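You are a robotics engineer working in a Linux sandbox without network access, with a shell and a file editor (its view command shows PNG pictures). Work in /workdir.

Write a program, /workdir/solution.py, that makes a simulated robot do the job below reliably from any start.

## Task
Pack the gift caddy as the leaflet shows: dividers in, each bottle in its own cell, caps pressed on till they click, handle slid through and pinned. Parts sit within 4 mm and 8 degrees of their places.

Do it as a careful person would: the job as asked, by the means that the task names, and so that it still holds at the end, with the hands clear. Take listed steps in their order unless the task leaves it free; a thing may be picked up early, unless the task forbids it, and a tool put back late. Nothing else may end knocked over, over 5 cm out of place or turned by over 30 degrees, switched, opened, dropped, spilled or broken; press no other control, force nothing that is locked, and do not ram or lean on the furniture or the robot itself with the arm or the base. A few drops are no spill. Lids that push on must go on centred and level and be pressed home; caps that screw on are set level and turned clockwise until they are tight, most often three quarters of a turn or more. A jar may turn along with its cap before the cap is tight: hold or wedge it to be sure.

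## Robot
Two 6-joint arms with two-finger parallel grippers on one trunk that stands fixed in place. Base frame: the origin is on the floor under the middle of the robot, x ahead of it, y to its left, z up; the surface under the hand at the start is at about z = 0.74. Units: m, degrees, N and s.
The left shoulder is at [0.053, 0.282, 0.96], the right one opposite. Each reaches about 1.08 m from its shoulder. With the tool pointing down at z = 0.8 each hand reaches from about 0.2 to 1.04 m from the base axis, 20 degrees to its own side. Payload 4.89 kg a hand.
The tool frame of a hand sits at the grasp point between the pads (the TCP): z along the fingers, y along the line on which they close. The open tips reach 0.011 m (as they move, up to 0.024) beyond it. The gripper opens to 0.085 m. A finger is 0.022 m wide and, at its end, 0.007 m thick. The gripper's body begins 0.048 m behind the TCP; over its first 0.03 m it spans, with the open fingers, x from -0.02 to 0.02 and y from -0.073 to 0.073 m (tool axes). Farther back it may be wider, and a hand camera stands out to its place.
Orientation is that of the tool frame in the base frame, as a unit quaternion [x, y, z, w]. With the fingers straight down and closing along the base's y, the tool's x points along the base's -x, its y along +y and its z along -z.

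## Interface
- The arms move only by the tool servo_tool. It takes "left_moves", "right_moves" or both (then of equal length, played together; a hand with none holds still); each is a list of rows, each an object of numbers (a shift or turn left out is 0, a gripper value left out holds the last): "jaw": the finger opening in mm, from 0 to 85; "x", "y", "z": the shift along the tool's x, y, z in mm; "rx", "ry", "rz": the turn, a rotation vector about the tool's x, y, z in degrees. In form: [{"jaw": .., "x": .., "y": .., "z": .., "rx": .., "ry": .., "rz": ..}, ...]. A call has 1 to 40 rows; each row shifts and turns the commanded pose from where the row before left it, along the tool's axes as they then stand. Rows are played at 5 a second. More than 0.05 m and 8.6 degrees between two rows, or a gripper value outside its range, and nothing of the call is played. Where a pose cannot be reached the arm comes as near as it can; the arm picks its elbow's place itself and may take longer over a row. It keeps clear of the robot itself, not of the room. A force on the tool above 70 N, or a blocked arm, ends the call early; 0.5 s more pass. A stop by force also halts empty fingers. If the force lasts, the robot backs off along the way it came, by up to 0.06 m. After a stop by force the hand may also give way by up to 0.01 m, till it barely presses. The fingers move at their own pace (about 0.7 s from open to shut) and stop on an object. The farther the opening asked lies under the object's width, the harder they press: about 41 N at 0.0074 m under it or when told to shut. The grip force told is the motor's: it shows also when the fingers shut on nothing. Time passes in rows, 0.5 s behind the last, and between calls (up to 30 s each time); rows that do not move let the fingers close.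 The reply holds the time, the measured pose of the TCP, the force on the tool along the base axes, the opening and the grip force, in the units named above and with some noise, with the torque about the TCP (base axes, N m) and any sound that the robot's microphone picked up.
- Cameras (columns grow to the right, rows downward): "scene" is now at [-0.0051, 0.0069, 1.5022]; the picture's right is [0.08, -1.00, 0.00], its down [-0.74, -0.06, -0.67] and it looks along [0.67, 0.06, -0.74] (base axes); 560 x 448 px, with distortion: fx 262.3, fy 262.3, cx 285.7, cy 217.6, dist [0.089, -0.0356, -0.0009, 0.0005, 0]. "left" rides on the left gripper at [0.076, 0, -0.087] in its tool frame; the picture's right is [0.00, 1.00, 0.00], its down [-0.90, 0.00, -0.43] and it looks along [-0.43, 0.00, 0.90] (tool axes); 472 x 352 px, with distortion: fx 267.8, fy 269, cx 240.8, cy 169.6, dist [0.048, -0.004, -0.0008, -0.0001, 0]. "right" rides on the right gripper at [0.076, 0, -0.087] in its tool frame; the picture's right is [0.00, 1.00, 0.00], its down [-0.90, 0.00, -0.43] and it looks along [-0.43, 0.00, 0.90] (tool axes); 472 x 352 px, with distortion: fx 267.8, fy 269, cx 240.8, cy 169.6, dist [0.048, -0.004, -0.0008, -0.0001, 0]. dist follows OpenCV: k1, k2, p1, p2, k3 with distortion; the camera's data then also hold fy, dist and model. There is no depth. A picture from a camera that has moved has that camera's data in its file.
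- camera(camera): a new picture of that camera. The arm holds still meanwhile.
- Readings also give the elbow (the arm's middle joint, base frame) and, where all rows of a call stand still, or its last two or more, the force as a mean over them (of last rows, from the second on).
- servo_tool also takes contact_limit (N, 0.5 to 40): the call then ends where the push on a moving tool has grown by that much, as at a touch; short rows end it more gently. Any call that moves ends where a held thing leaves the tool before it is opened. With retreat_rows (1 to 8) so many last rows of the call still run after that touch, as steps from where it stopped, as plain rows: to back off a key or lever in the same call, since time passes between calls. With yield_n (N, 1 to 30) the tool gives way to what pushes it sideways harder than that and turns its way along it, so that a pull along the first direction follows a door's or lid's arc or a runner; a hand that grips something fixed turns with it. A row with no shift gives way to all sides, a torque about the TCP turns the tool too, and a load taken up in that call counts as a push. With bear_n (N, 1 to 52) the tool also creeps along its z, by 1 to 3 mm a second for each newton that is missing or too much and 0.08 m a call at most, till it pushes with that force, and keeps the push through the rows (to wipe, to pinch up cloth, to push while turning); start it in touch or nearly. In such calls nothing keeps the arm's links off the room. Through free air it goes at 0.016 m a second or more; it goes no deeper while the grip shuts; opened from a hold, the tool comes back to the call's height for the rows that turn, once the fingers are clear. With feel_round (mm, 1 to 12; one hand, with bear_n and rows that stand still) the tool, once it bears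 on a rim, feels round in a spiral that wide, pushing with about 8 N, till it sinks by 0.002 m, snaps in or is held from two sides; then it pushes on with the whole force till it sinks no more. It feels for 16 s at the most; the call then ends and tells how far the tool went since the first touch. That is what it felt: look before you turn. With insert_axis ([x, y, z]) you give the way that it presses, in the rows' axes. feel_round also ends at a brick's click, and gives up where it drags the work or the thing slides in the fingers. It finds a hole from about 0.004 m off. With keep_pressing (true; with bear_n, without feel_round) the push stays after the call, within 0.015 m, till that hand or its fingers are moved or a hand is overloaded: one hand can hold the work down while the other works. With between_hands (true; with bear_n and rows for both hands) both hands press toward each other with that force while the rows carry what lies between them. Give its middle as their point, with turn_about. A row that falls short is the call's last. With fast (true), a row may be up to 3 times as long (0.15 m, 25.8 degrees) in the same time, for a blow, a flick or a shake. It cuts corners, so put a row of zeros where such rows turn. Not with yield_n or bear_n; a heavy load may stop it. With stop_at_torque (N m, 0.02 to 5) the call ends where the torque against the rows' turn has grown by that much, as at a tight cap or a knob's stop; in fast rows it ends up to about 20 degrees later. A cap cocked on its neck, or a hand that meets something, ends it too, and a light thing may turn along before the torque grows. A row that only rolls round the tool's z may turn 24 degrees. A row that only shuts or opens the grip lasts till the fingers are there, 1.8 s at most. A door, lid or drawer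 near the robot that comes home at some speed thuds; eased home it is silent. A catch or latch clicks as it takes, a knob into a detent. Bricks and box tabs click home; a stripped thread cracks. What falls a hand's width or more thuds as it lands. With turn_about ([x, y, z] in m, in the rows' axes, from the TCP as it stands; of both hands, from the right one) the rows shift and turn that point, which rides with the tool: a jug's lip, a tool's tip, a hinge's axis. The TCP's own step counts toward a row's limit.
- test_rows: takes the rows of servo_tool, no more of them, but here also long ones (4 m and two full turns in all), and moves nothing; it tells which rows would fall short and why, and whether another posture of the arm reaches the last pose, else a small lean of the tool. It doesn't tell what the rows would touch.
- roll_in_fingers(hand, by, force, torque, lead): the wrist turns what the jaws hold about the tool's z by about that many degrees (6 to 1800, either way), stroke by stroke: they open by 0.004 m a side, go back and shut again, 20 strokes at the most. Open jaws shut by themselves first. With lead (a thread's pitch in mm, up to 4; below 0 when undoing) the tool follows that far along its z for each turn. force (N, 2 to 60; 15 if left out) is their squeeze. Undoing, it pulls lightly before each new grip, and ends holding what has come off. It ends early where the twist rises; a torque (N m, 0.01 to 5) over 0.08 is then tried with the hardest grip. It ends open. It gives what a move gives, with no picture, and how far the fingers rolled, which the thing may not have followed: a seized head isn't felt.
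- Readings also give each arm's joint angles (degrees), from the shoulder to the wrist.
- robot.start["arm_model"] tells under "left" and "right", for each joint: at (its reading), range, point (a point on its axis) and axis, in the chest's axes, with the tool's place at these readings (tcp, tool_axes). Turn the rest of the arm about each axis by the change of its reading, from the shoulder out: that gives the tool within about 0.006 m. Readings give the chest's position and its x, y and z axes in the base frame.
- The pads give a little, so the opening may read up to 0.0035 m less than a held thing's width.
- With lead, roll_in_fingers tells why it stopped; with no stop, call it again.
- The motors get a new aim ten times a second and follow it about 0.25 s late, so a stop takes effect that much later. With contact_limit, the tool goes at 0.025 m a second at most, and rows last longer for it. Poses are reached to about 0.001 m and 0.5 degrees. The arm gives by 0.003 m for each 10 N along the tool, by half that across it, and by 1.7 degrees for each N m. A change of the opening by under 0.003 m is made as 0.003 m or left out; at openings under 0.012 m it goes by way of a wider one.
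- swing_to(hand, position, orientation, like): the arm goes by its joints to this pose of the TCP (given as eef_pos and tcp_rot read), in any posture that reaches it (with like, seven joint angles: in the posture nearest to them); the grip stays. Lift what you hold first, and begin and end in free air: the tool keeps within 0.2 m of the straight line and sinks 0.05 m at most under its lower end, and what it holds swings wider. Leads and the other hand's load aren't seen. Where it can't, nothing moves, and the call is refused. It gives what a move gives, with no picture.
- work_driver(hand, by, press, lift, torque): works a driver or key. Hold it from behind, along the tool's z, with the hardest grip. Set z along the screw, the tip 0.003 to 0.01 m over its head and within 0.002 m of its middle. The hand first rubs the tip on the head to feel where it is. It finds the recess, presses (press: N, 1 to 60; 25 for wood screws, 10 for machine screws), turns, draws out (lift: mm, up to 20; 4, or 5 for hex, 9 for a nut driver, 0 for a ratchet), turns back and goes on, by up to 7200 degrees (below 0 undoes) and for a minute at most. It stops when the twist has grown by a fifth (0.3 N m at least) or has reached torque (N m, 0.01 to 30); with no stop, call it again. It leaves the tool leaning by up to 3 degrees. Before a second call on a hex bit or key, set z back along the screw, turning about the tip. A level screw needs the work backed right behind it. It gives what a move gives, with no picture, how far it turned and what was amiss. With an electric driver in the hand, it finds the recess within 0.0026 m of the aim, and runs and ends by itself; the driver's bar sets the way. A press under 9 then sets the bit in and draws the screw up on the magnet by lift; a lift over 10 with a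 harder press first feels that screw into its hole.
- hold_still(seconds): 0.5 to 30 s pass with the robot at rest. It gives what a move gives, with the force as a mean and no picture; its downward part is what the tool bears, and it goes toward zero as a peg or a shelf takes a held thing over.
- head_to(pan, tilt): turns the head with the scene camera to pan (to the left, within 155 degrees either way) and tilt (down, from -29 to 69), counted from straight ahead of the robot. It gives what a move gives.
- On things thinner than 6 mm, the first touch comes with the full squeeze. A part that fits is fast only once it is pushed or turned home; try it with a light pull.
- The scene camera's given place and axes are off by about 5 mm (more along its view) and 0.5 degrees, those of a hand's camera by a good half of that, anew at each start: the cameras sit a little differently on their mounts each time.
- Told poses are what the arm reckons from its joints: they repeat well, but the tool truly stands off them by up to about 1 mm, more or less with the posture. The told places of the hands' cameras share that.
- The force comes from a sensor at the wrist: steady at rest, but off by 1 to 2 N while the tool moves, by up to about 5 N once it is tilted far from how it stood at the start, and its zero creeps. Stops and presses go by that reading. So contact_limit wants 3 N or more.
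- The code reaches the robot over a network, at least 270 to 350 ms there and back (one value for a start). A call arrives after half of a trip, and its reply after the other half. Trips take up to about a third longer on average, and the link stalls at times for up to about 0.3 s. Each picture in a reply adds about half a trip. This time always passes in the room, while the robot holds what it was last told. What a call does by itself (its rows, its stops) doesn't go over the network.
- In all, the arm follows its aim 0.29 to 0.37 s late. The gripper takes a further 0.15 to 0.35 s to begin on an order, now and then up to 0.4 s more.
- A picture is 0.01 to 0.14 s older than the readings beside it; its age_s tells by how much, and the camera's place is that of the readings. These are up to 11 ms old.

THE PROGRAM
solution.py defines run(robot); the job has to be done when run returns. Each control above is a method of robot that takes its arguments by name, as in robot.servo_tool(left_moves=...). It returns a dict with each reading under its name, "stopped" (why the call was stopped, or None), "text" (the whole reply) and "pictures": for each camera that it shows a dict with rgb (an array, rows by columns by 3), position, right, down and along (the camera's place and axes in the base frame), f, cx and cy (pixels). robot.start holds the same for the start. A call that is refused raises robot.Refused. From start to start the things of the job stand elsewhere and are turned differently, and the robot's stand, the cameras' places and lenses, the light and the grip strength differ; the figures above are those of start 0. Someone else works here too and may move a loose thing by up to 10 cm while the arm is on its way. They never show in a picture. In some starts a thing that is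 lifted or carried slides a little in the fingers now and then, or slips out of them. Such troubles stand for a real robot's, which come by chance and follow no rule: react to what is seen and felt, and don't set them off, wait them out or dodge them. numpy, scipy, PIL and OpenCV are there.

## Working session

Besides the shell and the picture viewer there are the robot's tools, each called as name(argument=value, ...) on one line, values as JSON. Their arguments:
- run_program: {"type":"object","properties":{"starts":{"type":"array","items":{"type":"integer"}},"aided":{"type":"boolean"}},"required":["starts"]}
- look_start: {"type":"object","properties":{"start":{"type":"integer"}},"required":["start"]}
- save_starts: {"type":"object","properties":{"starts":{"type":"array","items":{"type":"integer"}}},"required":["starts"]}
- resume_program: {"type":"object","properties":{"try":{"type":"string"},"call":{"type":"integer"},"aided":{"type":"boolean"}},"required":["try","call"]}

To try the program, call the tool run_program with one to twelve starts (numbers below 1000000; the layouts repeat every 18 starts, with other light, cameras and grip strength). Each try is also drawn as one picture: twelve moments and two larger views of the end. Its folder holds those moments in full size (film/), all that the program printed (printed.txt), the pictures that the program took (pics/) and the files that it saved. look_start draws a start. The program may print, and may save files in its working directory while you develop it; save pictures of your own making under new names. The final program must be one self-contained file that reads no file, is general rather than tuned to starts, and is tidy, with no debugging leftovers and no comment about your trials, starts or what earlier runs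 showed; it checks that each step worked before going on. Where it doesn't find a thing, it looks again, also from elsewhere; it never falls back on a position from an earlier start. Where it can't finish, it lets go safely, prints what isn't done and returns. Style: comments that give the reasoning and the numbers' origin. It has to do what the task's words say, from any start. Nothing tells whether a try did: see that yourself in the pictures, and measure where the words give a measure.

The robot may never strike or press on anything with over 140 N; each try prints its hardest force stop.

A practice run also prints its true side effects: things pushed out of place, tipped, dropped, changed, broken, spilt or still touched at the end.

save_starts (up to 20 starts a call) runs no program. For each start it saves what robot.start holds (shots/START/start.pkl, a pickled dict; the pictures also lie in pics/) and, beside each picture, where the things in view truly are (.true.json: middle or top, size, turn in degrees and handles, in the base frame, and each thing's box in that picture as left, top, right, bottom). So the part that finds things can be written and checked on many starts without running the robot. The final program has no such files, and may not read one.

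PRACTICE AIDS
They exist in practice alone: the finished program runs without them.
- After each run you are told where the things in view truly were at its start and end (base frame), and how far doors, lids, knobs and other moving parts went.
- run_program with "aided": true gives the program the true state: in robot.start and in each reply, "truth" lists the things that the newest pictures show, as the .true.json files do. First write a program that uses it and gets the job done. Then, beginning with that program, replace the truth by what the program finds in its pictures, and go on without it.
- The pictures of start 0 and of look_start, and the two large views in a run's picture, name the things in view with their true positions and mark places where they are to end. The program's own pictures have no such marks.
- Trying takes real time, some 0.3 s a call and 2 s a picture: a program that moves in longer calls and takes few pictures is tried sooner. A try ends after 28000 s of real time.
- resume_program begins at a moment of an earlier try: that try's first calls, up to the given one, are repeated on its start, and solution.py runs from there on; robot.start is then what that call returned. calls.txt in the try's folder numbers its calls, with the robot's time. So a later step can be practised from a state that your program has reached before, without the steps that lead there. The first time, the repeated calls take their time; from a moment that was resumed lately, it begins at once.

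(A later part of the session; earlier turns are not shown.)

```bash
cd /workdir && cat src/50_hands.py src/55_parts.py
```

```text
# ---------------------------------------------------------------------------
# The hands
# ---------------------------------------------------------------------------

class Arm:
    """One arm with its hand and camera."""

    STRIDE = 60.0  # mm a row through free air

    def __init__(self, robot, name):
        self.robot, self.name = robot, name
        self.side = 1.0 if name == "left" else -1.0
        self.kinematics = Kinematics(robot.start, name)
        self.load = None  # the part in the fingers
        self.grip = None  # how it was taken
        self.clicked = False
        self.told_mount = self.mount = self.gains = None
        self.read(robot.start)

    def read(self, reply):
        self.pose = shift(*np.multiply(reply[self.name + "_eef_pos"], 1000.0))
        self.pose[:3, :3] = Rotation.from_quat(reply[self.name + "_tcp_rot"]).as_matrix()
        self.joints = np.array(reply[self.name + "_joint angles"])[self.kinematics.used]
        self.width = reply[self.name + "_grip_width"] * 1000.0
        self.force = np.array(reply[self.name + "_wrist_force"])
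        self.clicked |= any(sound in str(reply.get("heard")) for sound in ("snap", "click"))

    @property
    def hold(self):
        """The load's pose in the tool frame."""
        return self.load.local

    def check_load(self):
        if self.load and self.width < 0.5 * self.grip.width:
            part, self.load = self.load, None
            part.put(None, None)
            raise Failed(f"the {part.name} slipped out of the fingers")

    def play(self, poses, jaw=None, **options):
        """Run through these poses; tells why the call was stopped, or None.

        The rows count from the measured pose, so errors do not add up.
        """
        rows = rows_through(self.pose, poses)
        if jaw is not None:
            rows[0]["jaw"] = float(np.clip(jaw, 0.0, 85.0))
        for first in range(0, len(rows), 40):
            reply = self.robot.servo_tool(**{self.name + "_moves": rows[first:first + 40]}, **options)
            self.read(reply)
            note("   stop", self.name, reply["stopped"][:75], self.force) if reply["stopped"] else 0  #dev
            self.check_load()
            if reply["stopped"]:
                return reply["stopped"]
            if "out of reach" in reply["text"] and gap(self.pose, poses[:first + 40][-1])[0] > 5.0:
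                raise Failed(f"the {self.name} arm fell short")
        return None

    def move(self, *goals, jaw=None):
        """Go straight from goal to goal, where nothing should be in the way."""
        legs = [line(a, b, 40.0) for a, b in zip((self.pose,) + goals, goals)]
        self.follow(legs, jaw)

    def follow(self, legs, jaw=None):
        # A row at rest after each leg keeps the arm from cutting the corner.
        stopped = self.play([pose for leg in legs for pose in leg + leg[-1:]], jaw, fast=True)
        if stopped:
            raise Failed(f"the {self.name} hand was stopped: {stopped}")

    def feel(self, goals, limit, step=5.0):
        """Go slowly through these goals; tells whether the push grew by `limit` on the way."""
        legs = [line(a, b, step) for a, b in zip([self.pose] + goals, goals)]
        return bool(self.play([pose for leg in legs for pose in leg], contact_limit=limit))

    def set_jaw(self, jaw):
        self.play([self.pose], jaw)

    def snap(self):
        return self.robot.camera(camera=self.name)["pictures"][self.name]

    def calibrate(self, shots):
        """Learn the camera's mount and colours from (tool pose, picture) pairs, jaws open."""
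        pictures = [picture for _, picture in shots]
        self.told_mount = mean_pose([inverse(pose) @ told_pose(picture) for pose, picture in shots])
        self.mount = find_mount(pictures, self.told_mount)
        self.gains = white_balance([View(picture, told_pose(picture)) for picture in pictures])

    def aimed(self, target, yaw, dip, distance):
        """The tool's pose for the camera to look at `target` from that side, so steeply and from so far."""
        # The camera looks 25 degrees across its own tool.
        pose = pointing_down(yaw, dip - 65.0)
        return shift(*(target - place(pose @ self.mount, (0.0, 0.0, distance)))) @ pose

    def view(self, picture):
        # The picture tells the tool's attitude with more digits than the readings.
        tool = told_pose(picture) @ inverse(self.told_mount)
        return tool, View(picture, tool @ self.mount, self.gains, [(finger_shape(self.jaw), tool)])

    def look(self):
        self.pose, view = self.view(self.snap())
        return view

    @property
    def jaw(self):
        return min(max(round(self.width), 0), 85)


# ---------------------------------------------------------------------------
# The parts, how they are held and where the leaflet puts them
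# ---------------------------------------------------------------------------

class Grip:
    """A way to hold a part that is `width` across, with `point` lying `bite` behind the fingertips."""

    def __init__(self, point, width, bite, yaw=0.0, lean=0.0, roll=0.0):
        self.width = width
        self.pose = shift(*point) @ turn(x=roll) @ pointing_down(yaw, lean) @ shift(z=bite - reach_of_tips(width))


@dataclasses.dataclass(eq=False)
class Kind:
    shape: Shape
    twins: list            # turns that leave it looking the same
    rest: np.ndarray       # how it is set down on the table
    grips: list = ()       # those with which it can be packed, the best first
    spare: list = ()       # those for moving it about
    lying: np.ndarray = None  # how it lies when it has fallen on its side
    raising: list = ()     # the grips with which it can then be stood up
    way: list = ()         # its poses, seen from the seat, from above the gables to just short of touching
    entry: list = ()       # and on from there, to where it is let go
    beyond: float = 2.5    # how much farther the hand aims, to be sure of the end
    enough: float = 4.0    # if it sticks this near to the seat, it is in
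    play: float = 8.0      # how much wider the jaws open to let go
    push: float = 8.0      # N at which a push on the way in is given up
    watched: bool = False  # its own hand's camera sees it end-on, so the other must help
    crown: tuple = None    # where a fingertip may press it home
    shows: float = 0.6     # the least share of its edges that a picture of it shows

    @property
    def inward(self):
        """The direction in which it goes home, in its own frame."""
        return unit((self.entry[-1] - self.entry[-2])[:3, 3])

    def has_heading(self, pose):
        """Whether a turn on the table would show: on a round thing that stands, it does not."""
        return self.twins is not ALL_ROUND or bool(abs(pose[2, 2]) < 0.9)


def heights(*levels):
    return [shift(z=level) for level in levels]


def corner_first(x, z, tilt):
    """A short divider whose foremost lower corner lies so far from its place."""
    return shift(44.0 + x, 0.0, z) @ turn(y=tilt) @ shift(x=-44.0)


def bite_for(depth, lean):
    """The bite with which the leaning pads, with their round corners, reach `depth` below the point."""
    angle = math.radians(abs(lean))
    return 3.5 + (depth - 3.5 - 7.5 * math.sin(angle)) / math.cos(angle)


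def end_grips(end):
    """Grips near the end of a fallen divider: by its edges if it lies flat, else by its faces."""
    return ([Grip((end - 14, 0, 25), DIVIDER_HEIGHT, bite_for(1.7, lean), yaw, lean, roll)
             for lean in (0, 20, -20) for yaw in (180, 0) for roll in (90, -90)]
            + [Grip((end - 7, 0, 41 if lean < 90 else 9), 4, 8, yaw, lean if yaw == 0 else -lean)
               for lean in range(0, 181, 20) for yaw in (0, 180)]
            + [Grip((end - 7, 0, 25), 4, 8, yaw, lean) for yaw, lean in ((0, 90), (180, -90))])


HALF_TURNS = [np.eye(4), turn(z=180.0)]
ALL_ROUND = [turn(z=yaw) for yaw in range(0, 360, 15)]
LEANS = (0, 8, -8, 16, -16, 25, -25, 35, -35)
ACROSS = (90, -90, 115, -115)

# The caddy is carried by the top of a gable.
CADDY_KIND = Kind(CADDY, [np.eye(4)], np.eye(4), play=16.0, spare=[
    Grip((end * 73.0, 0, GABLE_TOP), 10, 24, yaw, lean)
    for lean in (0, 15, -15, 30) for end in (-1, 1) for yaw in (-90, 90)])
RACK_KIND = Kind(RACK, HALF_TURNS, np.eye(4))

# The hand is wider than the room between the gables.  These grips come from a search
# for the most clearance in the shapes above: the long divider is held near one end, so
# that the camera passes over the gable, and the short ones with the hand leaning out
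# over the wall, where the gables are narrow.  Held firmly, they cannot be taken right
# down, and slide the last 10 mm in their grooves.
# The long divider has only 1 mm to spare between the gables; turned by 20 degrees, it has 4.
LONG_KIND = Kind(LONG_DIVIDER, HALF_TURNS, np.eye(4), [Grip((43, 0, 40), 4, 11, 180, 14)], end_grips(67),
                 way=[shift(z=z) @ turn(z=20) for z in (172, 85, 58)] + heights(54),
                 entry=heights(42, 15, 10), beyond=0.0, enough=20.0, play=6.0, watched=True,
                 crown=(43, 0, DIVIDER_HEIGHT), shows=0.45)
# A short one has half a millimetre between the walls: one corner goes in first and finds its wall.
SHORT_KIND = Kind(SHORT_DIVIDER, HALF_TURNS, np.eye(4), [Grip((-23, 0, 40), 4, 9, 180, 43)], end_grips(44),
                  way=[corner_first(-3, z, 10) for z in (172, 80, 57)],
                  entry=[corner_first(*step) for step in (
                      (-3, 45, 10), (0.8, 44, 10), (1, 42, 3), (0.6, 38, 0), (0.6, 15, 0), (0.6, 10, 0))],
                  beyond=0.0, enough=20.0, play=6.0, watched=True, crown=(-23, 0, DIVIDER_HEIGHT))
# A bottle or a cap that has fallen on its side is stood up with the hand leaning 45 degrees
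# toward its top.  From straight above it can only be moved as it lies.
NECK_GRIPS = [Grip((0, 0, 114), 18, 11, 0, lean) for lean in LEANS]
BOTTLE_KIND = Kind(BOTTLE, ALL_ROUND, np.eye(4), NECK_GRIPS,
                   NECK_GRIPS + [Grip((0, 0, z), width, 11, 0, lean)
                                 for z, width in ((48, 40), (25, 40), (110, 18)) for lean in ACROSS],
                   shift(-48, 0, 20) @ turn(y=90), [Grip((0, 0, 58), 40, 12, 0, lean) for lean in (45, -45)],
                   way=heights(180, 110, 105, 57), entry=heights(41, 5, 0), enough=12.0, shows=0.5)
# A cap is stood up with the camera facing its top, to see that this is not its hollow.  One that
# has fallen on its head is first laid on its side, with the hand leaning toward its foot.
# To go on, it is first held 25 mm to the far side, where it does not hide the bottle's mouth.
# It comes to rest 3 mm short of its click; caught on the mouth, it would be 15 mm short.
CAP_GRIPS = [Grip((0, 0, 14), 25, bite_for(11.5, lean), 0, lean) for lean in LEANS]
CAP_KIND = Kind(CAP, ALL_ROUND, np.eye(4), CAP_GRIPS,
                CAP_GRIPS + [Grip((0, 0, 10), 25, 7, 0, lean) for lean in ACROSS]
                + [Grip((0, 0, 7), 25, 6, 0, lean) for lean in (135, -135)],
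                shift(-10, 0, 12.5) @ turn(y=90), [Grip((0, 0, 13), 25, 6, 0, 45)],
                way=[shift(25, 0, 64)] + heights(62, 24), entry=heights(12, 5, 0), enough=8.0, play=6.0,
                crown=(0, 0, CAP_HEIGHT))
# Leaning back a little, the camera sees along the handle to the caddy.  In both gables and
# the hand at once the handle may bind; with 5 mm of its tip in the far one, it can be let go
# and pushed on.  The full caddy (13 N) would tip at 7 N.
HANDLE_KIND = Kind(HANDLE, [np.eye(4), turn(x=180.0)], shift(z=8),
                   [Grip((-91, 0, 0), 32, 3, 0, lean) for lean in (-15, -25, -5)],
                   [Grip((x, 0, 0), 16, 3.5, yaw, lean)
                    for lean in (0, 20, -20) for x in (-10, -50, 30) for yaw in (0, 180)],
                   way=[shift(-200, 0, 35), shift(x=-195), shift(x=-183)],
                   entry=[shift(x=x) for x in (-167, -5, 0)],
                   enough=27.0, push=5.0, watched=True, crown=(-100, 0, 0))
# Leaning 45 degrees, the hand takes the pin lying and sets it upright.  With the pads on the
# whole length of its head it cannot swing; held farther back, it can go in from over the gable.
# Close beside something, it can still be taken by its ends.  Its brass flanks mirror the table.
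PIN_KIND = Kind(PIN, [turn(x=roll) for roll in range(0, 360, 15)], shift(z=9),
                [Grip((x, 0, 0), 18, 1, 180, 45) for x in (-13, -19)],
                [Grip((-19, 0, 0), 18, 4, yaw, lean) for lean in (0, 20, -20) for yaw in (0, 180)]
                + [Grip((0, 0, 0), 52, 5, yaw) for yaw in (-90, 90)],
                way=[shift(x=x) for x in (-50, -35, -27)], entry=[shift(x=x) for x in (-11, -5, 0)],
                watched=True, crown=(-26, 0, 0), shows=0.5)


@dataclasses.dataclass(eq=False)
class Part:
    name: str
    kind: Kind
    base: "Part" = None       # the part that takes it
    seat: np.ndarray = None   # its place in that part's frame
    holder: object = None     # the hand or the part that carries it now; None is the table
    local: np.ndarray = None  # its pose in the holder's frame; None while it is not found
    tried: bool = False       # it has been taken up to be packed
    done: bool = False

    @property
    def pose(self):
        if self.holder is None or self.local is None:
            return self.local
        return None if self.holder.pose is None else self.holder.pose @ self.local

    @pose.setter
    def pose(self, pose):
        self.local = pose if self.holder is None or pose is None else inverse(self.holder.pose) @ pose

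    def put(self, holder, pose):
        self.holder = holder
        self.pose = pose

    def rides_on(self, other):
        return self is other or isinstance(self.holder, Part) and self.holder.rides_on(other)

    @property
    def body(self):
        return self.kind.shape, self.pose

    @property
    def short_by(self):
        """How far it has still to go to its seat."""
        return (inverse(self.pose) @ self.base.pose @ self.seat)[:3, 3] @ self.kind.inward

    def way_in(self, seat):
        """Its poses on the way in and through the entry."""
        way = [seat @ offset for offset in self.kind.way + self.kind.entry]
        if self.kind is BOTTLE_KIND:
            # The end cells leave 2 mm to the gables, so their bottles come in 7 mm from them.
            way[:2] = [shift(x=-0.15 * seat[0, 3]) @ pose for pose in way[:2]]
        return [self.base.pose @ pose for pose in way]


# The bottles' cells as the leaflet shows them, back row first, and the hue of each label
# as label_votes measures it.
CELLS = {"blue": (-46.0, 23.2), "green": (0.0, 23.2), "white": (46.0, 23.2),
         "purple": (-46.0, -23.2), "red": (0.0, -23.2), "yellow": (46.0, -23.2)}
HUES = {"blue": -132.0, "green": 168.0, "purple": -70.0, "red": 32.0, "yellow": 86.0}


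def surface_colours(pose, points, normals, views, others, grazing=0.3):
    """The colours at these points of a thing, wherever a view faces them more than grazing."""
    points, normals = place(pose, points), normals @ pose[:3, :3].T
    colours = [np.zeros((0, 3))]
    for view in views:
        facing = points[(unit(view.eye - points) * normals).sum(1) > grazing]
        facing = facing[view.sees(facing, others)]
        if len(facing):
            colours.append(sample(view.colour, view.project(facing)))
    return np.concatenate(colours)


def label_votes(pose, views, others):
    """For each of CELLS, the share of a bottle's label that speaks for this colour."""
    points = np.array(lathe(*[(20, z) for z in range(18, 66, 6)], sides=36))
    red, green, blue = np.log(surface_colours(pose, points, unit(points * (1, 1, 0)), views, others) + 10.0).T
    # A glaring picture makes a colour paler, but leaves its hue.  Tinted white stays under 0.2.
    chroma = (red - green) / math.sqrt(2.0) + 1j * (red + green - 2.0 * blue) / math.sqrt(6.0)
    hues, count = np.angle(chroma[np.abs(chroma) > 0.2], deg=True), len(chroma) + 20.0
    # Up to half of any label is a white panel.
    white = (len(chroma) - len(hues)) / count - 0.55
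    return [np.sum(np.abs(wrap(hues - HUES[name])) < 22.0) / count if name in HUES else white for name in CELLS]


def stands_dark(shape, pose, views, green=90.0, others=()):
    """Whether a divider, darker than `green`, stands here; by its edges alone, an empty slot would pass.

    In the open its wood has a green value of 50, the rack and the table one of 130 and more.
    """
    end = shape.corners[:, 0].max() - 4.0
    points = np.array(box(np.linspace(-end, end, 24), (-2, 2), range(28, 43, 3)))
    colours = surface_colours(pose, points, unit(points * (0, 1, 0)), views, others, 0.12)
    # An empty slot darkens up to 0.6 of the points, a short divider 0.75 of the long one's.
    return np.sum(colours[:, 1] < green) > 0.85 * len(colours)


def wrong_way_round(pose, view):
    """Whether a close picture shows a cap's hollow at the top of this pose, or none at its foot."""
    for end, side in ((0.0, -1), (CAP_HEIGHT, 1)):
        inner, rim = (surface_colours(pose, np.array(lathe((radius, end))), np.tile((0, 0, side), (48, 1)), [view], ())
                      for radius in (7.0, 10.8))
        if min(len(inner), len(rim)) > 30:
            note("   cap end", side, np.median(inner[:, 1]), np.median(rim[:, 1]))  #dev
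            # The top is as bright in its middle as at its rim; the hollow has 0.6 of that at most.
            return (np.median(inner[:, 1]) < 0.8 * np.median(rim[:, 1])) == (side > 0)
    return False


def label_in_front(pose, views, others):
    """Whether the caddy's red label is on the -y side of this pose (None: not seen)."""
    votes = []
    for side in (-1.0, 1.0):
        points = np.array(box(range(-42, 43, 4), (side * 50.5,), range(15, 47, 4)))
        colours = surface_colours(pose, points, np.tile((0, side, 0), (len(points), 1)), views, others)
        if len(colours) > 40:
            # Green over red is about 0.45 on the label and 0.72 on the wood.
            votes.append((np.median(colours[:, 1] / (colours[:, 0] + 1.0)) - 0.6) * side)
    return sum(votes) > 0.0 if abs(sum(votes)) > 0.06 else None
```

```bash
cd /workdir && cat src/60_scene.py src/70_workshop.py
```

```text
# ---------------------------------------------------------------------------
# What is known about the table
# ---------------------------------------------------------------------------

class Scene:
    """The parts in the leaflet's order, where they are, and what else is in the way."""

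    def __init__(self):
        self.caddy = Part("caddy", CADDY_KIND)
        self.rack = Part("rack", RACK_KIND)
        self.dividers = [Part("long divider", LONG_KIND, self.caddy, shift(z=FLOOR))] + [
            Part("short divider", SHORT_KIND, self.caddy, shift(x, 0, FLOOR) @ turn(z=90)) for x in (-23, 23)]
        self.bottles = [Part(name + " bottle", BOTTLE_KIND, self.caddy, shift(*cell, FLOOR))
                        for name, cell in CELLS.items()]
        self.caps = [Part("cap", CAP_KIND, bottle, shift(z=BOTTLE_HEIGHT - 17.0)) for bottle in self.bottles]
        self.handle = Part("handle", HANDLE_KIND, self.caddy, shift(-1, 0, HOLE))
        self.pin = Part("pin", PIN_KIND, self.handle, shift(PIN_HOLE, 0, 12) @ turn(y=90))
        self.parts = [self.caddy, self.rack] + self.dividers + self.bottles + self.caps + [self.handle, self.pin]
        self.backdrop = np.zeros((0, 3))
        self.top = None

    def bodies(self, *ignored):
        """The (shape, pose) of each known part, but for these and what they carry."""
        return [part.body for part in self.parts
                if part.pose is not None and not any(map(part.rides_on, ignored))]

    def missing(self):
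        return [part for part in self.parts if part.pose is None]

    def askew(self, part):
        """Whether this is a fallen divider."""
        return part in self.dividers and part.holder is None

    def obstacles(self, *ignored):
        return Obstacles(np.concatenate(
            [self.backdrop] + [place(pose, shape.skin) for shape, pose in self.bodies(*ignored)]))

    @contextlib.contextmanager
    def supposing(self, poses):
        """For planning: let these parts stand at other poses (None: gone) for a while."""
        before = [(part.holder, part.local) for part in poses]
        for part, pose in poses.items():
            part.put(None, pose)
        try:
            yield
        finally:
            for part, (holder, local) in zip(poses, before):
                part.holder, part.local = holder, local

    def room_map(self, *ignored):
        """For each cell of the table, how far it is to the nearest thing or edge."""
        free = self.top.copy()
        for shape, pose in self.bodies(*ignored):
            free[Survey.footprint(shape, pose)] = False
        return ndimage.distance_transform_edt(np.pad(free, 1))[1:-1, 1:-1] * Survey.CELL

    def free_places(self, part, rest, trouble, movable=()):
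        """Poses for a part to lie as `rest`, best first: little `trouble` (in mm), much room.

        Places from which `movable` parts must first be cleared come later.
        """
        room, cleared = self.room_map(part), self.room_map(part, *movable)
        plan = np.unique(np.round(place(rest, part.kind.shape.skin)[:, :2] / 10.0), axis=0) * 10.0
        spots = np.array(box(range(460, 881, 15), range(-330, 481, 15), (0,)))[:, :2]
        found = []
        for yaw in range(-180, 180, 15) if part.kind.has_heading(rest) else [0]:
            cells = Survey.cells(spots[:, None] + plan @ turn(z=yaw)[:2, :2].T)
            cells = tuple(np.moveaxis(np.clip(cells, 0, np.array(Survey.SIZE) - 1), -1, 0))
            crowding = 45.0 - np.minimum(room[cells], 45.0)
            costs = 8.0 * crowding.max(1) + 30.0 * crowding.mean(1)
            found += [(cost + trouble(x, y, yaw), x, y, yaw)
                      for (x, y), cost, margin in zip(spots, costs, cleared[cells].min(1)) if margin > 18.0]
        for _, x, y, yaw in sorted(found):
            yield on_table(x, y, yaw) @ rest

    def fit(self, part, views, slack, frame=None, pose=None):
        """Lay a part onto its edges, beginning at `pose` or where it is believed to be."""
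        with self.supposing({part: part.pose if pose is None else pose}):
            others = [other.body for other in self.parts if other is not part and other.pose is not None]
            fit = Fit(*part.body, views, slack, others, frame)
            show(part, fit)  #dev
        return fit

    def fit_on_table(self, part, views, slack, pose=None):
        """Fit a part that can only have slid and turned on what it stands on."""
        pose = part.pose if pose is None else pose
        # The same slack at the ends of a long part means less of a turn.
        yaw = min(np.degrees(slack / np.abs(part.kind.shape.bounds[:, :2]).max()), 12.0) * part.kind.has_heading(pose)
        return self.fit(part, views, (slack, slack, 0, 0, 0, yaw), shift(*pose[:3, 3]), pose)

    def fit_in_seat(self, part, views):
        """Fit a part in its place, where it may stand proud.

        Given much slack, a single picture lets it drift along the line of sight,
        so the farther fit has to be plainly better.
        """
        seat, reach = part.base.pose @ part.seat, (part.kind.enough / 2.0 + 2.0) * part.kind.inward
        near = self.fit(part, views, (2, 2, 2, 0, 0, 0), pose=seat)
        far = self.fit(part, views, np.r_[2.0 + np.abs(reach), 0, 0, 0], pose=seat @ shift(*-reach))
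        return far if far.share > near.share + 0.2 / len(views) ** 2 else near

    def spot(self, survey, part, count=1, rest=None):
        """Up to `count` places where such a part lies, carved out and then checked by its edges."""
        shape, found = part.kind.shape, []
        rest = part.kind.rest if rest is None else rest
        turns, small = part.kind.has_heading(rest), part.kind in (CAP_KIND, HANDLE_KIND, PIN_KIND)
        candidates = survey.candidates(shape, rest, range(0, 360, 6) if turns else [0], self.bodies(), small)
        # Carving does not tell a thing's ends apart, the short pin's heading only roughly,
        # and not whether a cap stands or lies.
        yaws = (0, 20, -20, 180, 160, 200) if part.kind is PIN_KIND else (0, 180)[:1 + turns]
        guesses = [turn(z=yaw) @ rest for yaw in yaws]
        if part.kind is CAP_KIND:
            guesses += [turn(z=yaw) @ CAP_KIND.lying for yaw in range(0, 180, 20)]
        for number, (score, pose) in enumerate(candidates[:count + 24]):
            if len(found) >= count and number >= count + 3:
                break
            views = survey.best_views(pose @ rest, self.bodies())
            fit = max((self.fit_on_table(part, views, 9.0, pose @ guess) for guess in guesses),
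                      key=lambda fit: fit.share)
            note("  spot", part.name, round(score, 2), round(fit.share, 2), fit.count, fit.pose[:2, 3])  #dev
            # Clutter finds up to 0.65 of the edges and carves poorly; the part itself finds 0.7 and more.
            worth = fit.share + score / 4.0
            if worth > 0.8 and all(apart((shape, other), (shape, fit.pose)) > 0.0 for _, other in found):
                found.append((worth, fit.pose))
        return [pose for _, pose in sorted(found, key=lambda find: -find[0])[:count]]

    def identify(self, survey):
        """Forget the parts that are no longer where they were, and search for all that are missing."""
        for part in self.parts:
            if part.holder is self.rack:
                if part.pose is None or not stands_dark(*part.body, survey.views):
                    part.put(None, None)
            elif part.holder is None and part.pose is not None:
                fit = self.fit_on_table(part, survey.best_views(part.pose, self.bodies(part)), 4.0)
                part.pose = fit.pose if fit.share > 0.6 else None
        if self.caddy.pose is None:
            for pose in self.spot(survey, self.caddy):
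                front = label_in_front(pose, survey.views, self.bodies())
                if front is not None:
                    self.caddy.pose = pose if front else pose @ turn(z=180.0)
        self.read_rack(survey)
        # A part that got lost on its way in may have dropped into its place.
        for part in self.missing():
            if part.tried and part.base.pose is not None:
                seat = part.base.pose @ part.seat
                fit = self.fit_in_seat(part, nearest_views(survey.views, seat, 8))
                # In the caddy's shade the long divider has a green value of 25, the bare wood one of 75.
                if (stands_dark(LONG_DIVIDER, seat, survey.views, 50.0, self.bodies()) if part.kind is LONG_KIND
                        else fit.share > 0.62):
                    part.put(part.base, fit.pose)
        self.find_bottles(survey, BOTTLE_KIND.rest)
        for parts in ([self.handle], self.caps, [self.pin]):
            self.find(survey, parts)
        self.find_bottles(survey, BOTTLE_KIND.lying)

    def find(self, survey, parts):
        """Search for those of these like parts that are lost."""
        lost = [part for part in parts if part.local is None]
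        if lost:
            for part, pose in zip(lost, self.spot(survey, lost[0], len(lost))):
                part.pose = pose

    def read_rack(self, survey):
        """Search for the lost dividers: fallen, if the rack is known from before, and then in its slots."""
        # If only one short divider is there, it is the one whose turn has not yet come.
        lost = [divider for divider in self.dividers[:1] + self.dividers[:0:-1] if divider.local is None]
        if self.rack.pose is not None:
            for divider in lost:
                divider.pose = self.spot_fallen(survey, divider)
        self.find(survey, [self.rack])
        if self.rack.pose is not None:
            for divider, slot in itertools.product(lost, SLOTS):
                free = all(other.local is not slot for other in self.dividers)
                if free and divider.local is None and stands_dark(divider.kind.shape, self.rack.pose @ slot, survey.views):
                    divider.holder, divider.local = self.rack, slot

    def spot_fallen(self, survey, divider):
        """Where a divider lies, leans or stands outside the rack's slots, or None."""
        for middle in survey.plates(np.ptp(divider.kind.shape.corners[:, 0]), self.bodies()):
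            views = survey.best_views(middle, self.bodies(), 8)
            # Its outline is the same with the slots up or down.
            fit = max((self.fit(divider, views, (3, 3, 3, 6, 3, 3), middle,
                                middle @ turn(x=flip) @ shift(z=-DIVIDER_HEIGHT / 2)) for flip in (0, 180)),
                      key=lambda fit: fit.share)
            slotted = any(np.less(gap(self.rack.pose @ slot @ twin, fit.pose), (4.0, 6.0)).all()
                          for slot in SLOTS for twin in HALF_TURNS)
            if fit.share > 0.65 and not slotted:
                return fit.pose
        return None

    def find_bottles(self, survey, rest):
        lost = [bottle for bottle in self.bottles if bottle.local is None]
        if lost:
            poses = self.spot(survey, lost[0], len(lost), rest)
            wanted = [self.bottles.index(bottle) for bottle in lost]
            votes = np.array([label_votes(pose, survey.views, self.bodies() + [
                (BOTTLE, other) for other in poses if other is not pose]) for pose in poses]).reshape(-1, 6)
            note(votes.round(2).tolist())  #dev
            # A label's own colour gets 0.3 and more, any other 0.05 at most.
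            for row, column in zip(*linear_sum_assignment(-votes[:, wanted])):
                if votes[row, wanted[column]] > 0.15:
                    lost[column].pose = poses[row]


class Obstacles:
    """Points on the things that a hand, its load and its arm must keep clear of."""

    FAR = 40.0          # larger gaps are not told apart
    ARM_RADIUS = 60.0
    GUARD = 130.0       # the robot itself stops an arm's middle line about this far from the other's
    TRUNK = 260.0       # and a wrist about this far from the trunk's axis

    def __init__(self, points):
        self.points, self.spines = points, []

    def add_arm(self, arm, pose, joints, loaded=True):
        """Count the other arm in, standing so."""
        links, hand = arm.kinematics.spine(joints)
        ball = self.ARM_RADIUS * unit(np.array(box(*[(-1, 0, 1)] * 3), float))
        skins = [place(pose, hand_shape(arm.jaw).skin[::3]), (links[:, None] + ball).reshape(-1, 3)]
        if arm.load and loaded:
            skins.append(place(pose @ arm.hold, arm.load.kind.shape.skin))
        self.points = np.concatenate([self.points] + skins)
        self.spines.append((links, hand))
        return self

    def gap(self, shape, pose):
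        corners = place(pose, shape.bounds)
        near = self.within(corners, self.FAR)
        local = place(inverse(pose), near)
        close = (local > shape.bounds[0] - self.FAR) & (local < shape.bounds[-1] + self.FAR)
        return shape.distance(local[close.all(1)]).min(initial=self.FAR)

    def within(self, points, reach):
        return self.points[((self.points > points.min(0) - reach) & (self.points < points.max(0) + reach)).all(1)]

    def arm_gap(self, kinematics, joints):
        links, hand = kinematics.spine(joints)
        reach = self.ARM_RADIUS + self.FAR
        gaps = [cdist(links, self.within(links, reach)).min(initial=reach) - self.ARM_RADIUS,
                links[:, 2].min() - TABLE - self.ARM_RADIUS, np.hypot(*links[-8:, :2].T).min() - self.TRUNK]
        for other_links, other_hand in self.spines:
            gaps += [cdist(np.r_[links, hand], other_links).min() - self.GUARD,
                     cdist(links, other_hand).min() - self.GUARD]
        return min(gaps)


# ---------------------------------------------------------------------------
# Getting about
# ---------------------------------------------------------------------------

class Workshop:
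    """Both arms over the scene: looking round, and moving without touching anything."""

    # Poses of the left hand (x, y, z, yaw, lean) from which, with their mirror images
    # for the right one, each spot of the table is seen from several sides.
    OUTLOOKS = ((600, 330, 1100, 0, 20), (600, 330, 1100, 90, 0), (740, 330, 1090, 90, 25),
                (830, 330, 1090, 130, 25), (780, 300, 1090, 0, -5), (700, 330, 1090, -90, 20),
                (620, 300, 1080, -70, -20))
    MIDDLE = 75.0  # y of the middle of the laid table

    def __init__(self, robot):
        self.robot = robot
        self.arms = [Arm(robot, "left"), Arm(robot, "right")]
        self.scene = Scene()
        self.setbacks = 0  # in the present step

    def move_both(self, goals):
        rows = {}
        for arm, goal in zip(self.arms, goals):
            rows[arm.name + "_moves"] = rows_through(arm.pose, line(arm.pose, goal, arm.STRIDE))
            if not arm.load:
                rows[arm.name + "_moves"][0]["jaw"] = 85.0
        count = max(map(len, rows.values())) + 1
        reply = self.robot.servo_tool(fast=True, **{
            name: moves + [{}] * (count - len(moves)) for name, moves in rows.items()})
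        for arm in self.arms:
            arm.read(reply)
        for arm in self.arms:
            arm.check_load()
        if reply["stopped"]:
            raise Failed(f"the hands were stopped: {reply['stopped']}")

    def take_views(self, ahead, outward, twist):
        """Pictures from both hands at the outlooks, which are shifted and turned by so much."""
        shots = [[(arm.pose, self.robot.start["pictures"][arm.name])] if arm.mount is None else []
                 for arm in self.arms]
        for x, y, z, yaw, lean in self.OUTLOOKS:
            self.move_both([shift(x + ahead, self.MIDDLE + arm.side * (y + outward - self.MIDDLE), z)
                            @ pointing_down(arm.side * (yaw + twist), lean) for arm in self.arms])
            for arm, taken in zip(self.arms, shots):
                taken.append((arm.pose, arm.snap()))
        self.move_both([self.parking(arm) for arm in self.arms])
        views = []
        for arm, taken in zip(self.arms, shots):
            if arm.mount is None:
                arm.calibrate(taken)
            for tool, view in (arm.view(picture) for _, picture in taken):
                if arm.load:
                    view.hands.append((arm.load.kind.shape, tool @ arm.hold))
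                views.append(view)
        return views

    def survey(self):
        """Look the table over from above everything on it, and from elsewhere while a part is missing."""
        scene, views = self.scene, []
        for offset in ((0, 0, 0), (-70, 0, -20), (-30, 70, 15)):
            views += self.take_views(*offset)
            survey = Survey(views)
            scene.identify(survey)
            scene.backdrop = survey.backdrop(scene.bodies())
            scene.top = survey.top(scene.bodies())
            note("survey: missing", [part.name for part in scene.missing()])  #dev
            if not scene.missing():
                break

    @staticmethod
    def parking(arm):
        return shift(450, arm.side * 490, 1080) @ pointing_down()

    def other(self, arm):
        return self.arms[1 - self.arms.index(arm)]

    def park(self, arm):
        if max(gap(arm.pose, self.parking(arm))) > 20.0:
            self.travel(arm, self.parking(arm))

    def make_room(self, arm):
        """Park the other arm; if this one bars its way, this one has to go first."""
        try:
            self.park(self.other(arm))
        except Failed:
            self.park(arm)
            self.park(self.other(arm))

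    def comfort(self, arm, poses, jaw, obstacles):
        """The least room, in mm, that the hand and the arm have at these poses.

        A degree of a joint's remaining range counts as one mm.
        """
        least = obstacles.FAR
        for pose in poses:
            least = min(least, obstacles.gap(hand_shape(jaw), pose))
            if least < 0.0:
                return least
            joints = arm.kinematics.posture(pose)
            least = min(least, arm.kinematics.margin(joints))
            if least < 0.0:
                return least
            least = min(least, obstacles.arm_gap(arm.kinematics, joints))
        return least

    def route(self, arm, goal, jaw=None):
        """The legs of the lowest free way up, across and down to `goal`, or None."""
        other = self.other(arm)
        obstacles = self.scene.obstacles(arm.load).add_arm(other, other.pose, other.joints)
        bodies = [(hand_shape(max(arm.jaw, round(jaw or 0))), np.eye(4))]
        if arm.load:
            bodies.append((arm.load.kind.shape, arm.hold))

        def room(pose):
            return min(obstacles.gap(shape, pose @ local) for shape, local in bodies)

        def via(pose, height):
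            """Above `pose`, and nearer to the shoulder if that is out of reach."""
            lowest = min(place(pose @ local, shape.corners)[:, 2].min() for shape, local in bodies)
            pose = raised(pose, max(TABLE + height - lowest, 0.0))
            for _ in range(8):
                joints = arm.kinematics.posture(pose)
                if joints is not None and joints[2] > 15.0:
                    break
                pose = shift(*(25.0 * unit(arm.kinematics.points[0] - pose[:3, 3])[:2])) @ pose
            return pose

        def room_along(legs):
            """Least room on the way; straight up or down, that of the end will do."""
            least, joints = obstacles.FAR, arm.joints
            for leg, allowance in zip(legs, (18.0 - room(arm.pose), 0.0, 0.0, 18.0 - room(goal))):
                for pose in leg:
                    joints = arm.kinematics.solve(pose, joints)
                    if arm.kinematics.margin(joints) < -3.0:
                        return -90.0
                    # The arm is drawn amply, so what passed in planning may pass here.
                    least = min(least, room(pose) + max(allowance, 0.0),
                                obstacles.arm_gap(arm.kinematics, joints) + 5.0)
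                    if least < 0.0:
                        return least
            return least

        # Someone may have moved a thing, so long ways pass over the caddy's height anyway.
        near = np.linalg.norm((goal - arm.pose)[:2, 3]) < 40.0
        best = (-90.0, None)
        # Detours lead round the other arm, or back from the leaflet to where a long load can turn.
        detours = (shift(), shift(y=arm.side * 200.0), shift(x=-200.0))
        for detour, height, long_way in itertools.product(detours, (0, 185, 230, 320)[not near:], (False, True)):
            stops = [arm.pose, via(arm.pose, height), via(detour @ arm.pose, height), via(goal, height), goal]
            ways = list(zip(stops, stops[1:], (False, False, long_way, False)))
            least = room_along([line(a, b, 20.0, turned) for a, b, turned in ways])
            best = max(best, (least, ways), key=lambda option: option[0])
            if least > 15.0:
                break
        note("  travel", arm.name, goal[:3, 3], "room", round(best[0]), "h", height, long_way, detour[:2, 3])  #dev
        if best[0] < 4.0:
            return None
        return [line(a, b, arm.STRIDE, turned) for a, b, turned in best[1]
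                if turned or max(gap(a, b)) > 0.01] or [[goal]]

    def travel(self, arm, goal, jaw=None):
        legs = self.route(arm, goal, jaw)
        if legs is None:
            raise Failed(f"the {arm.name} arm has no free way")
        arm.follow(legs, jaw)
```

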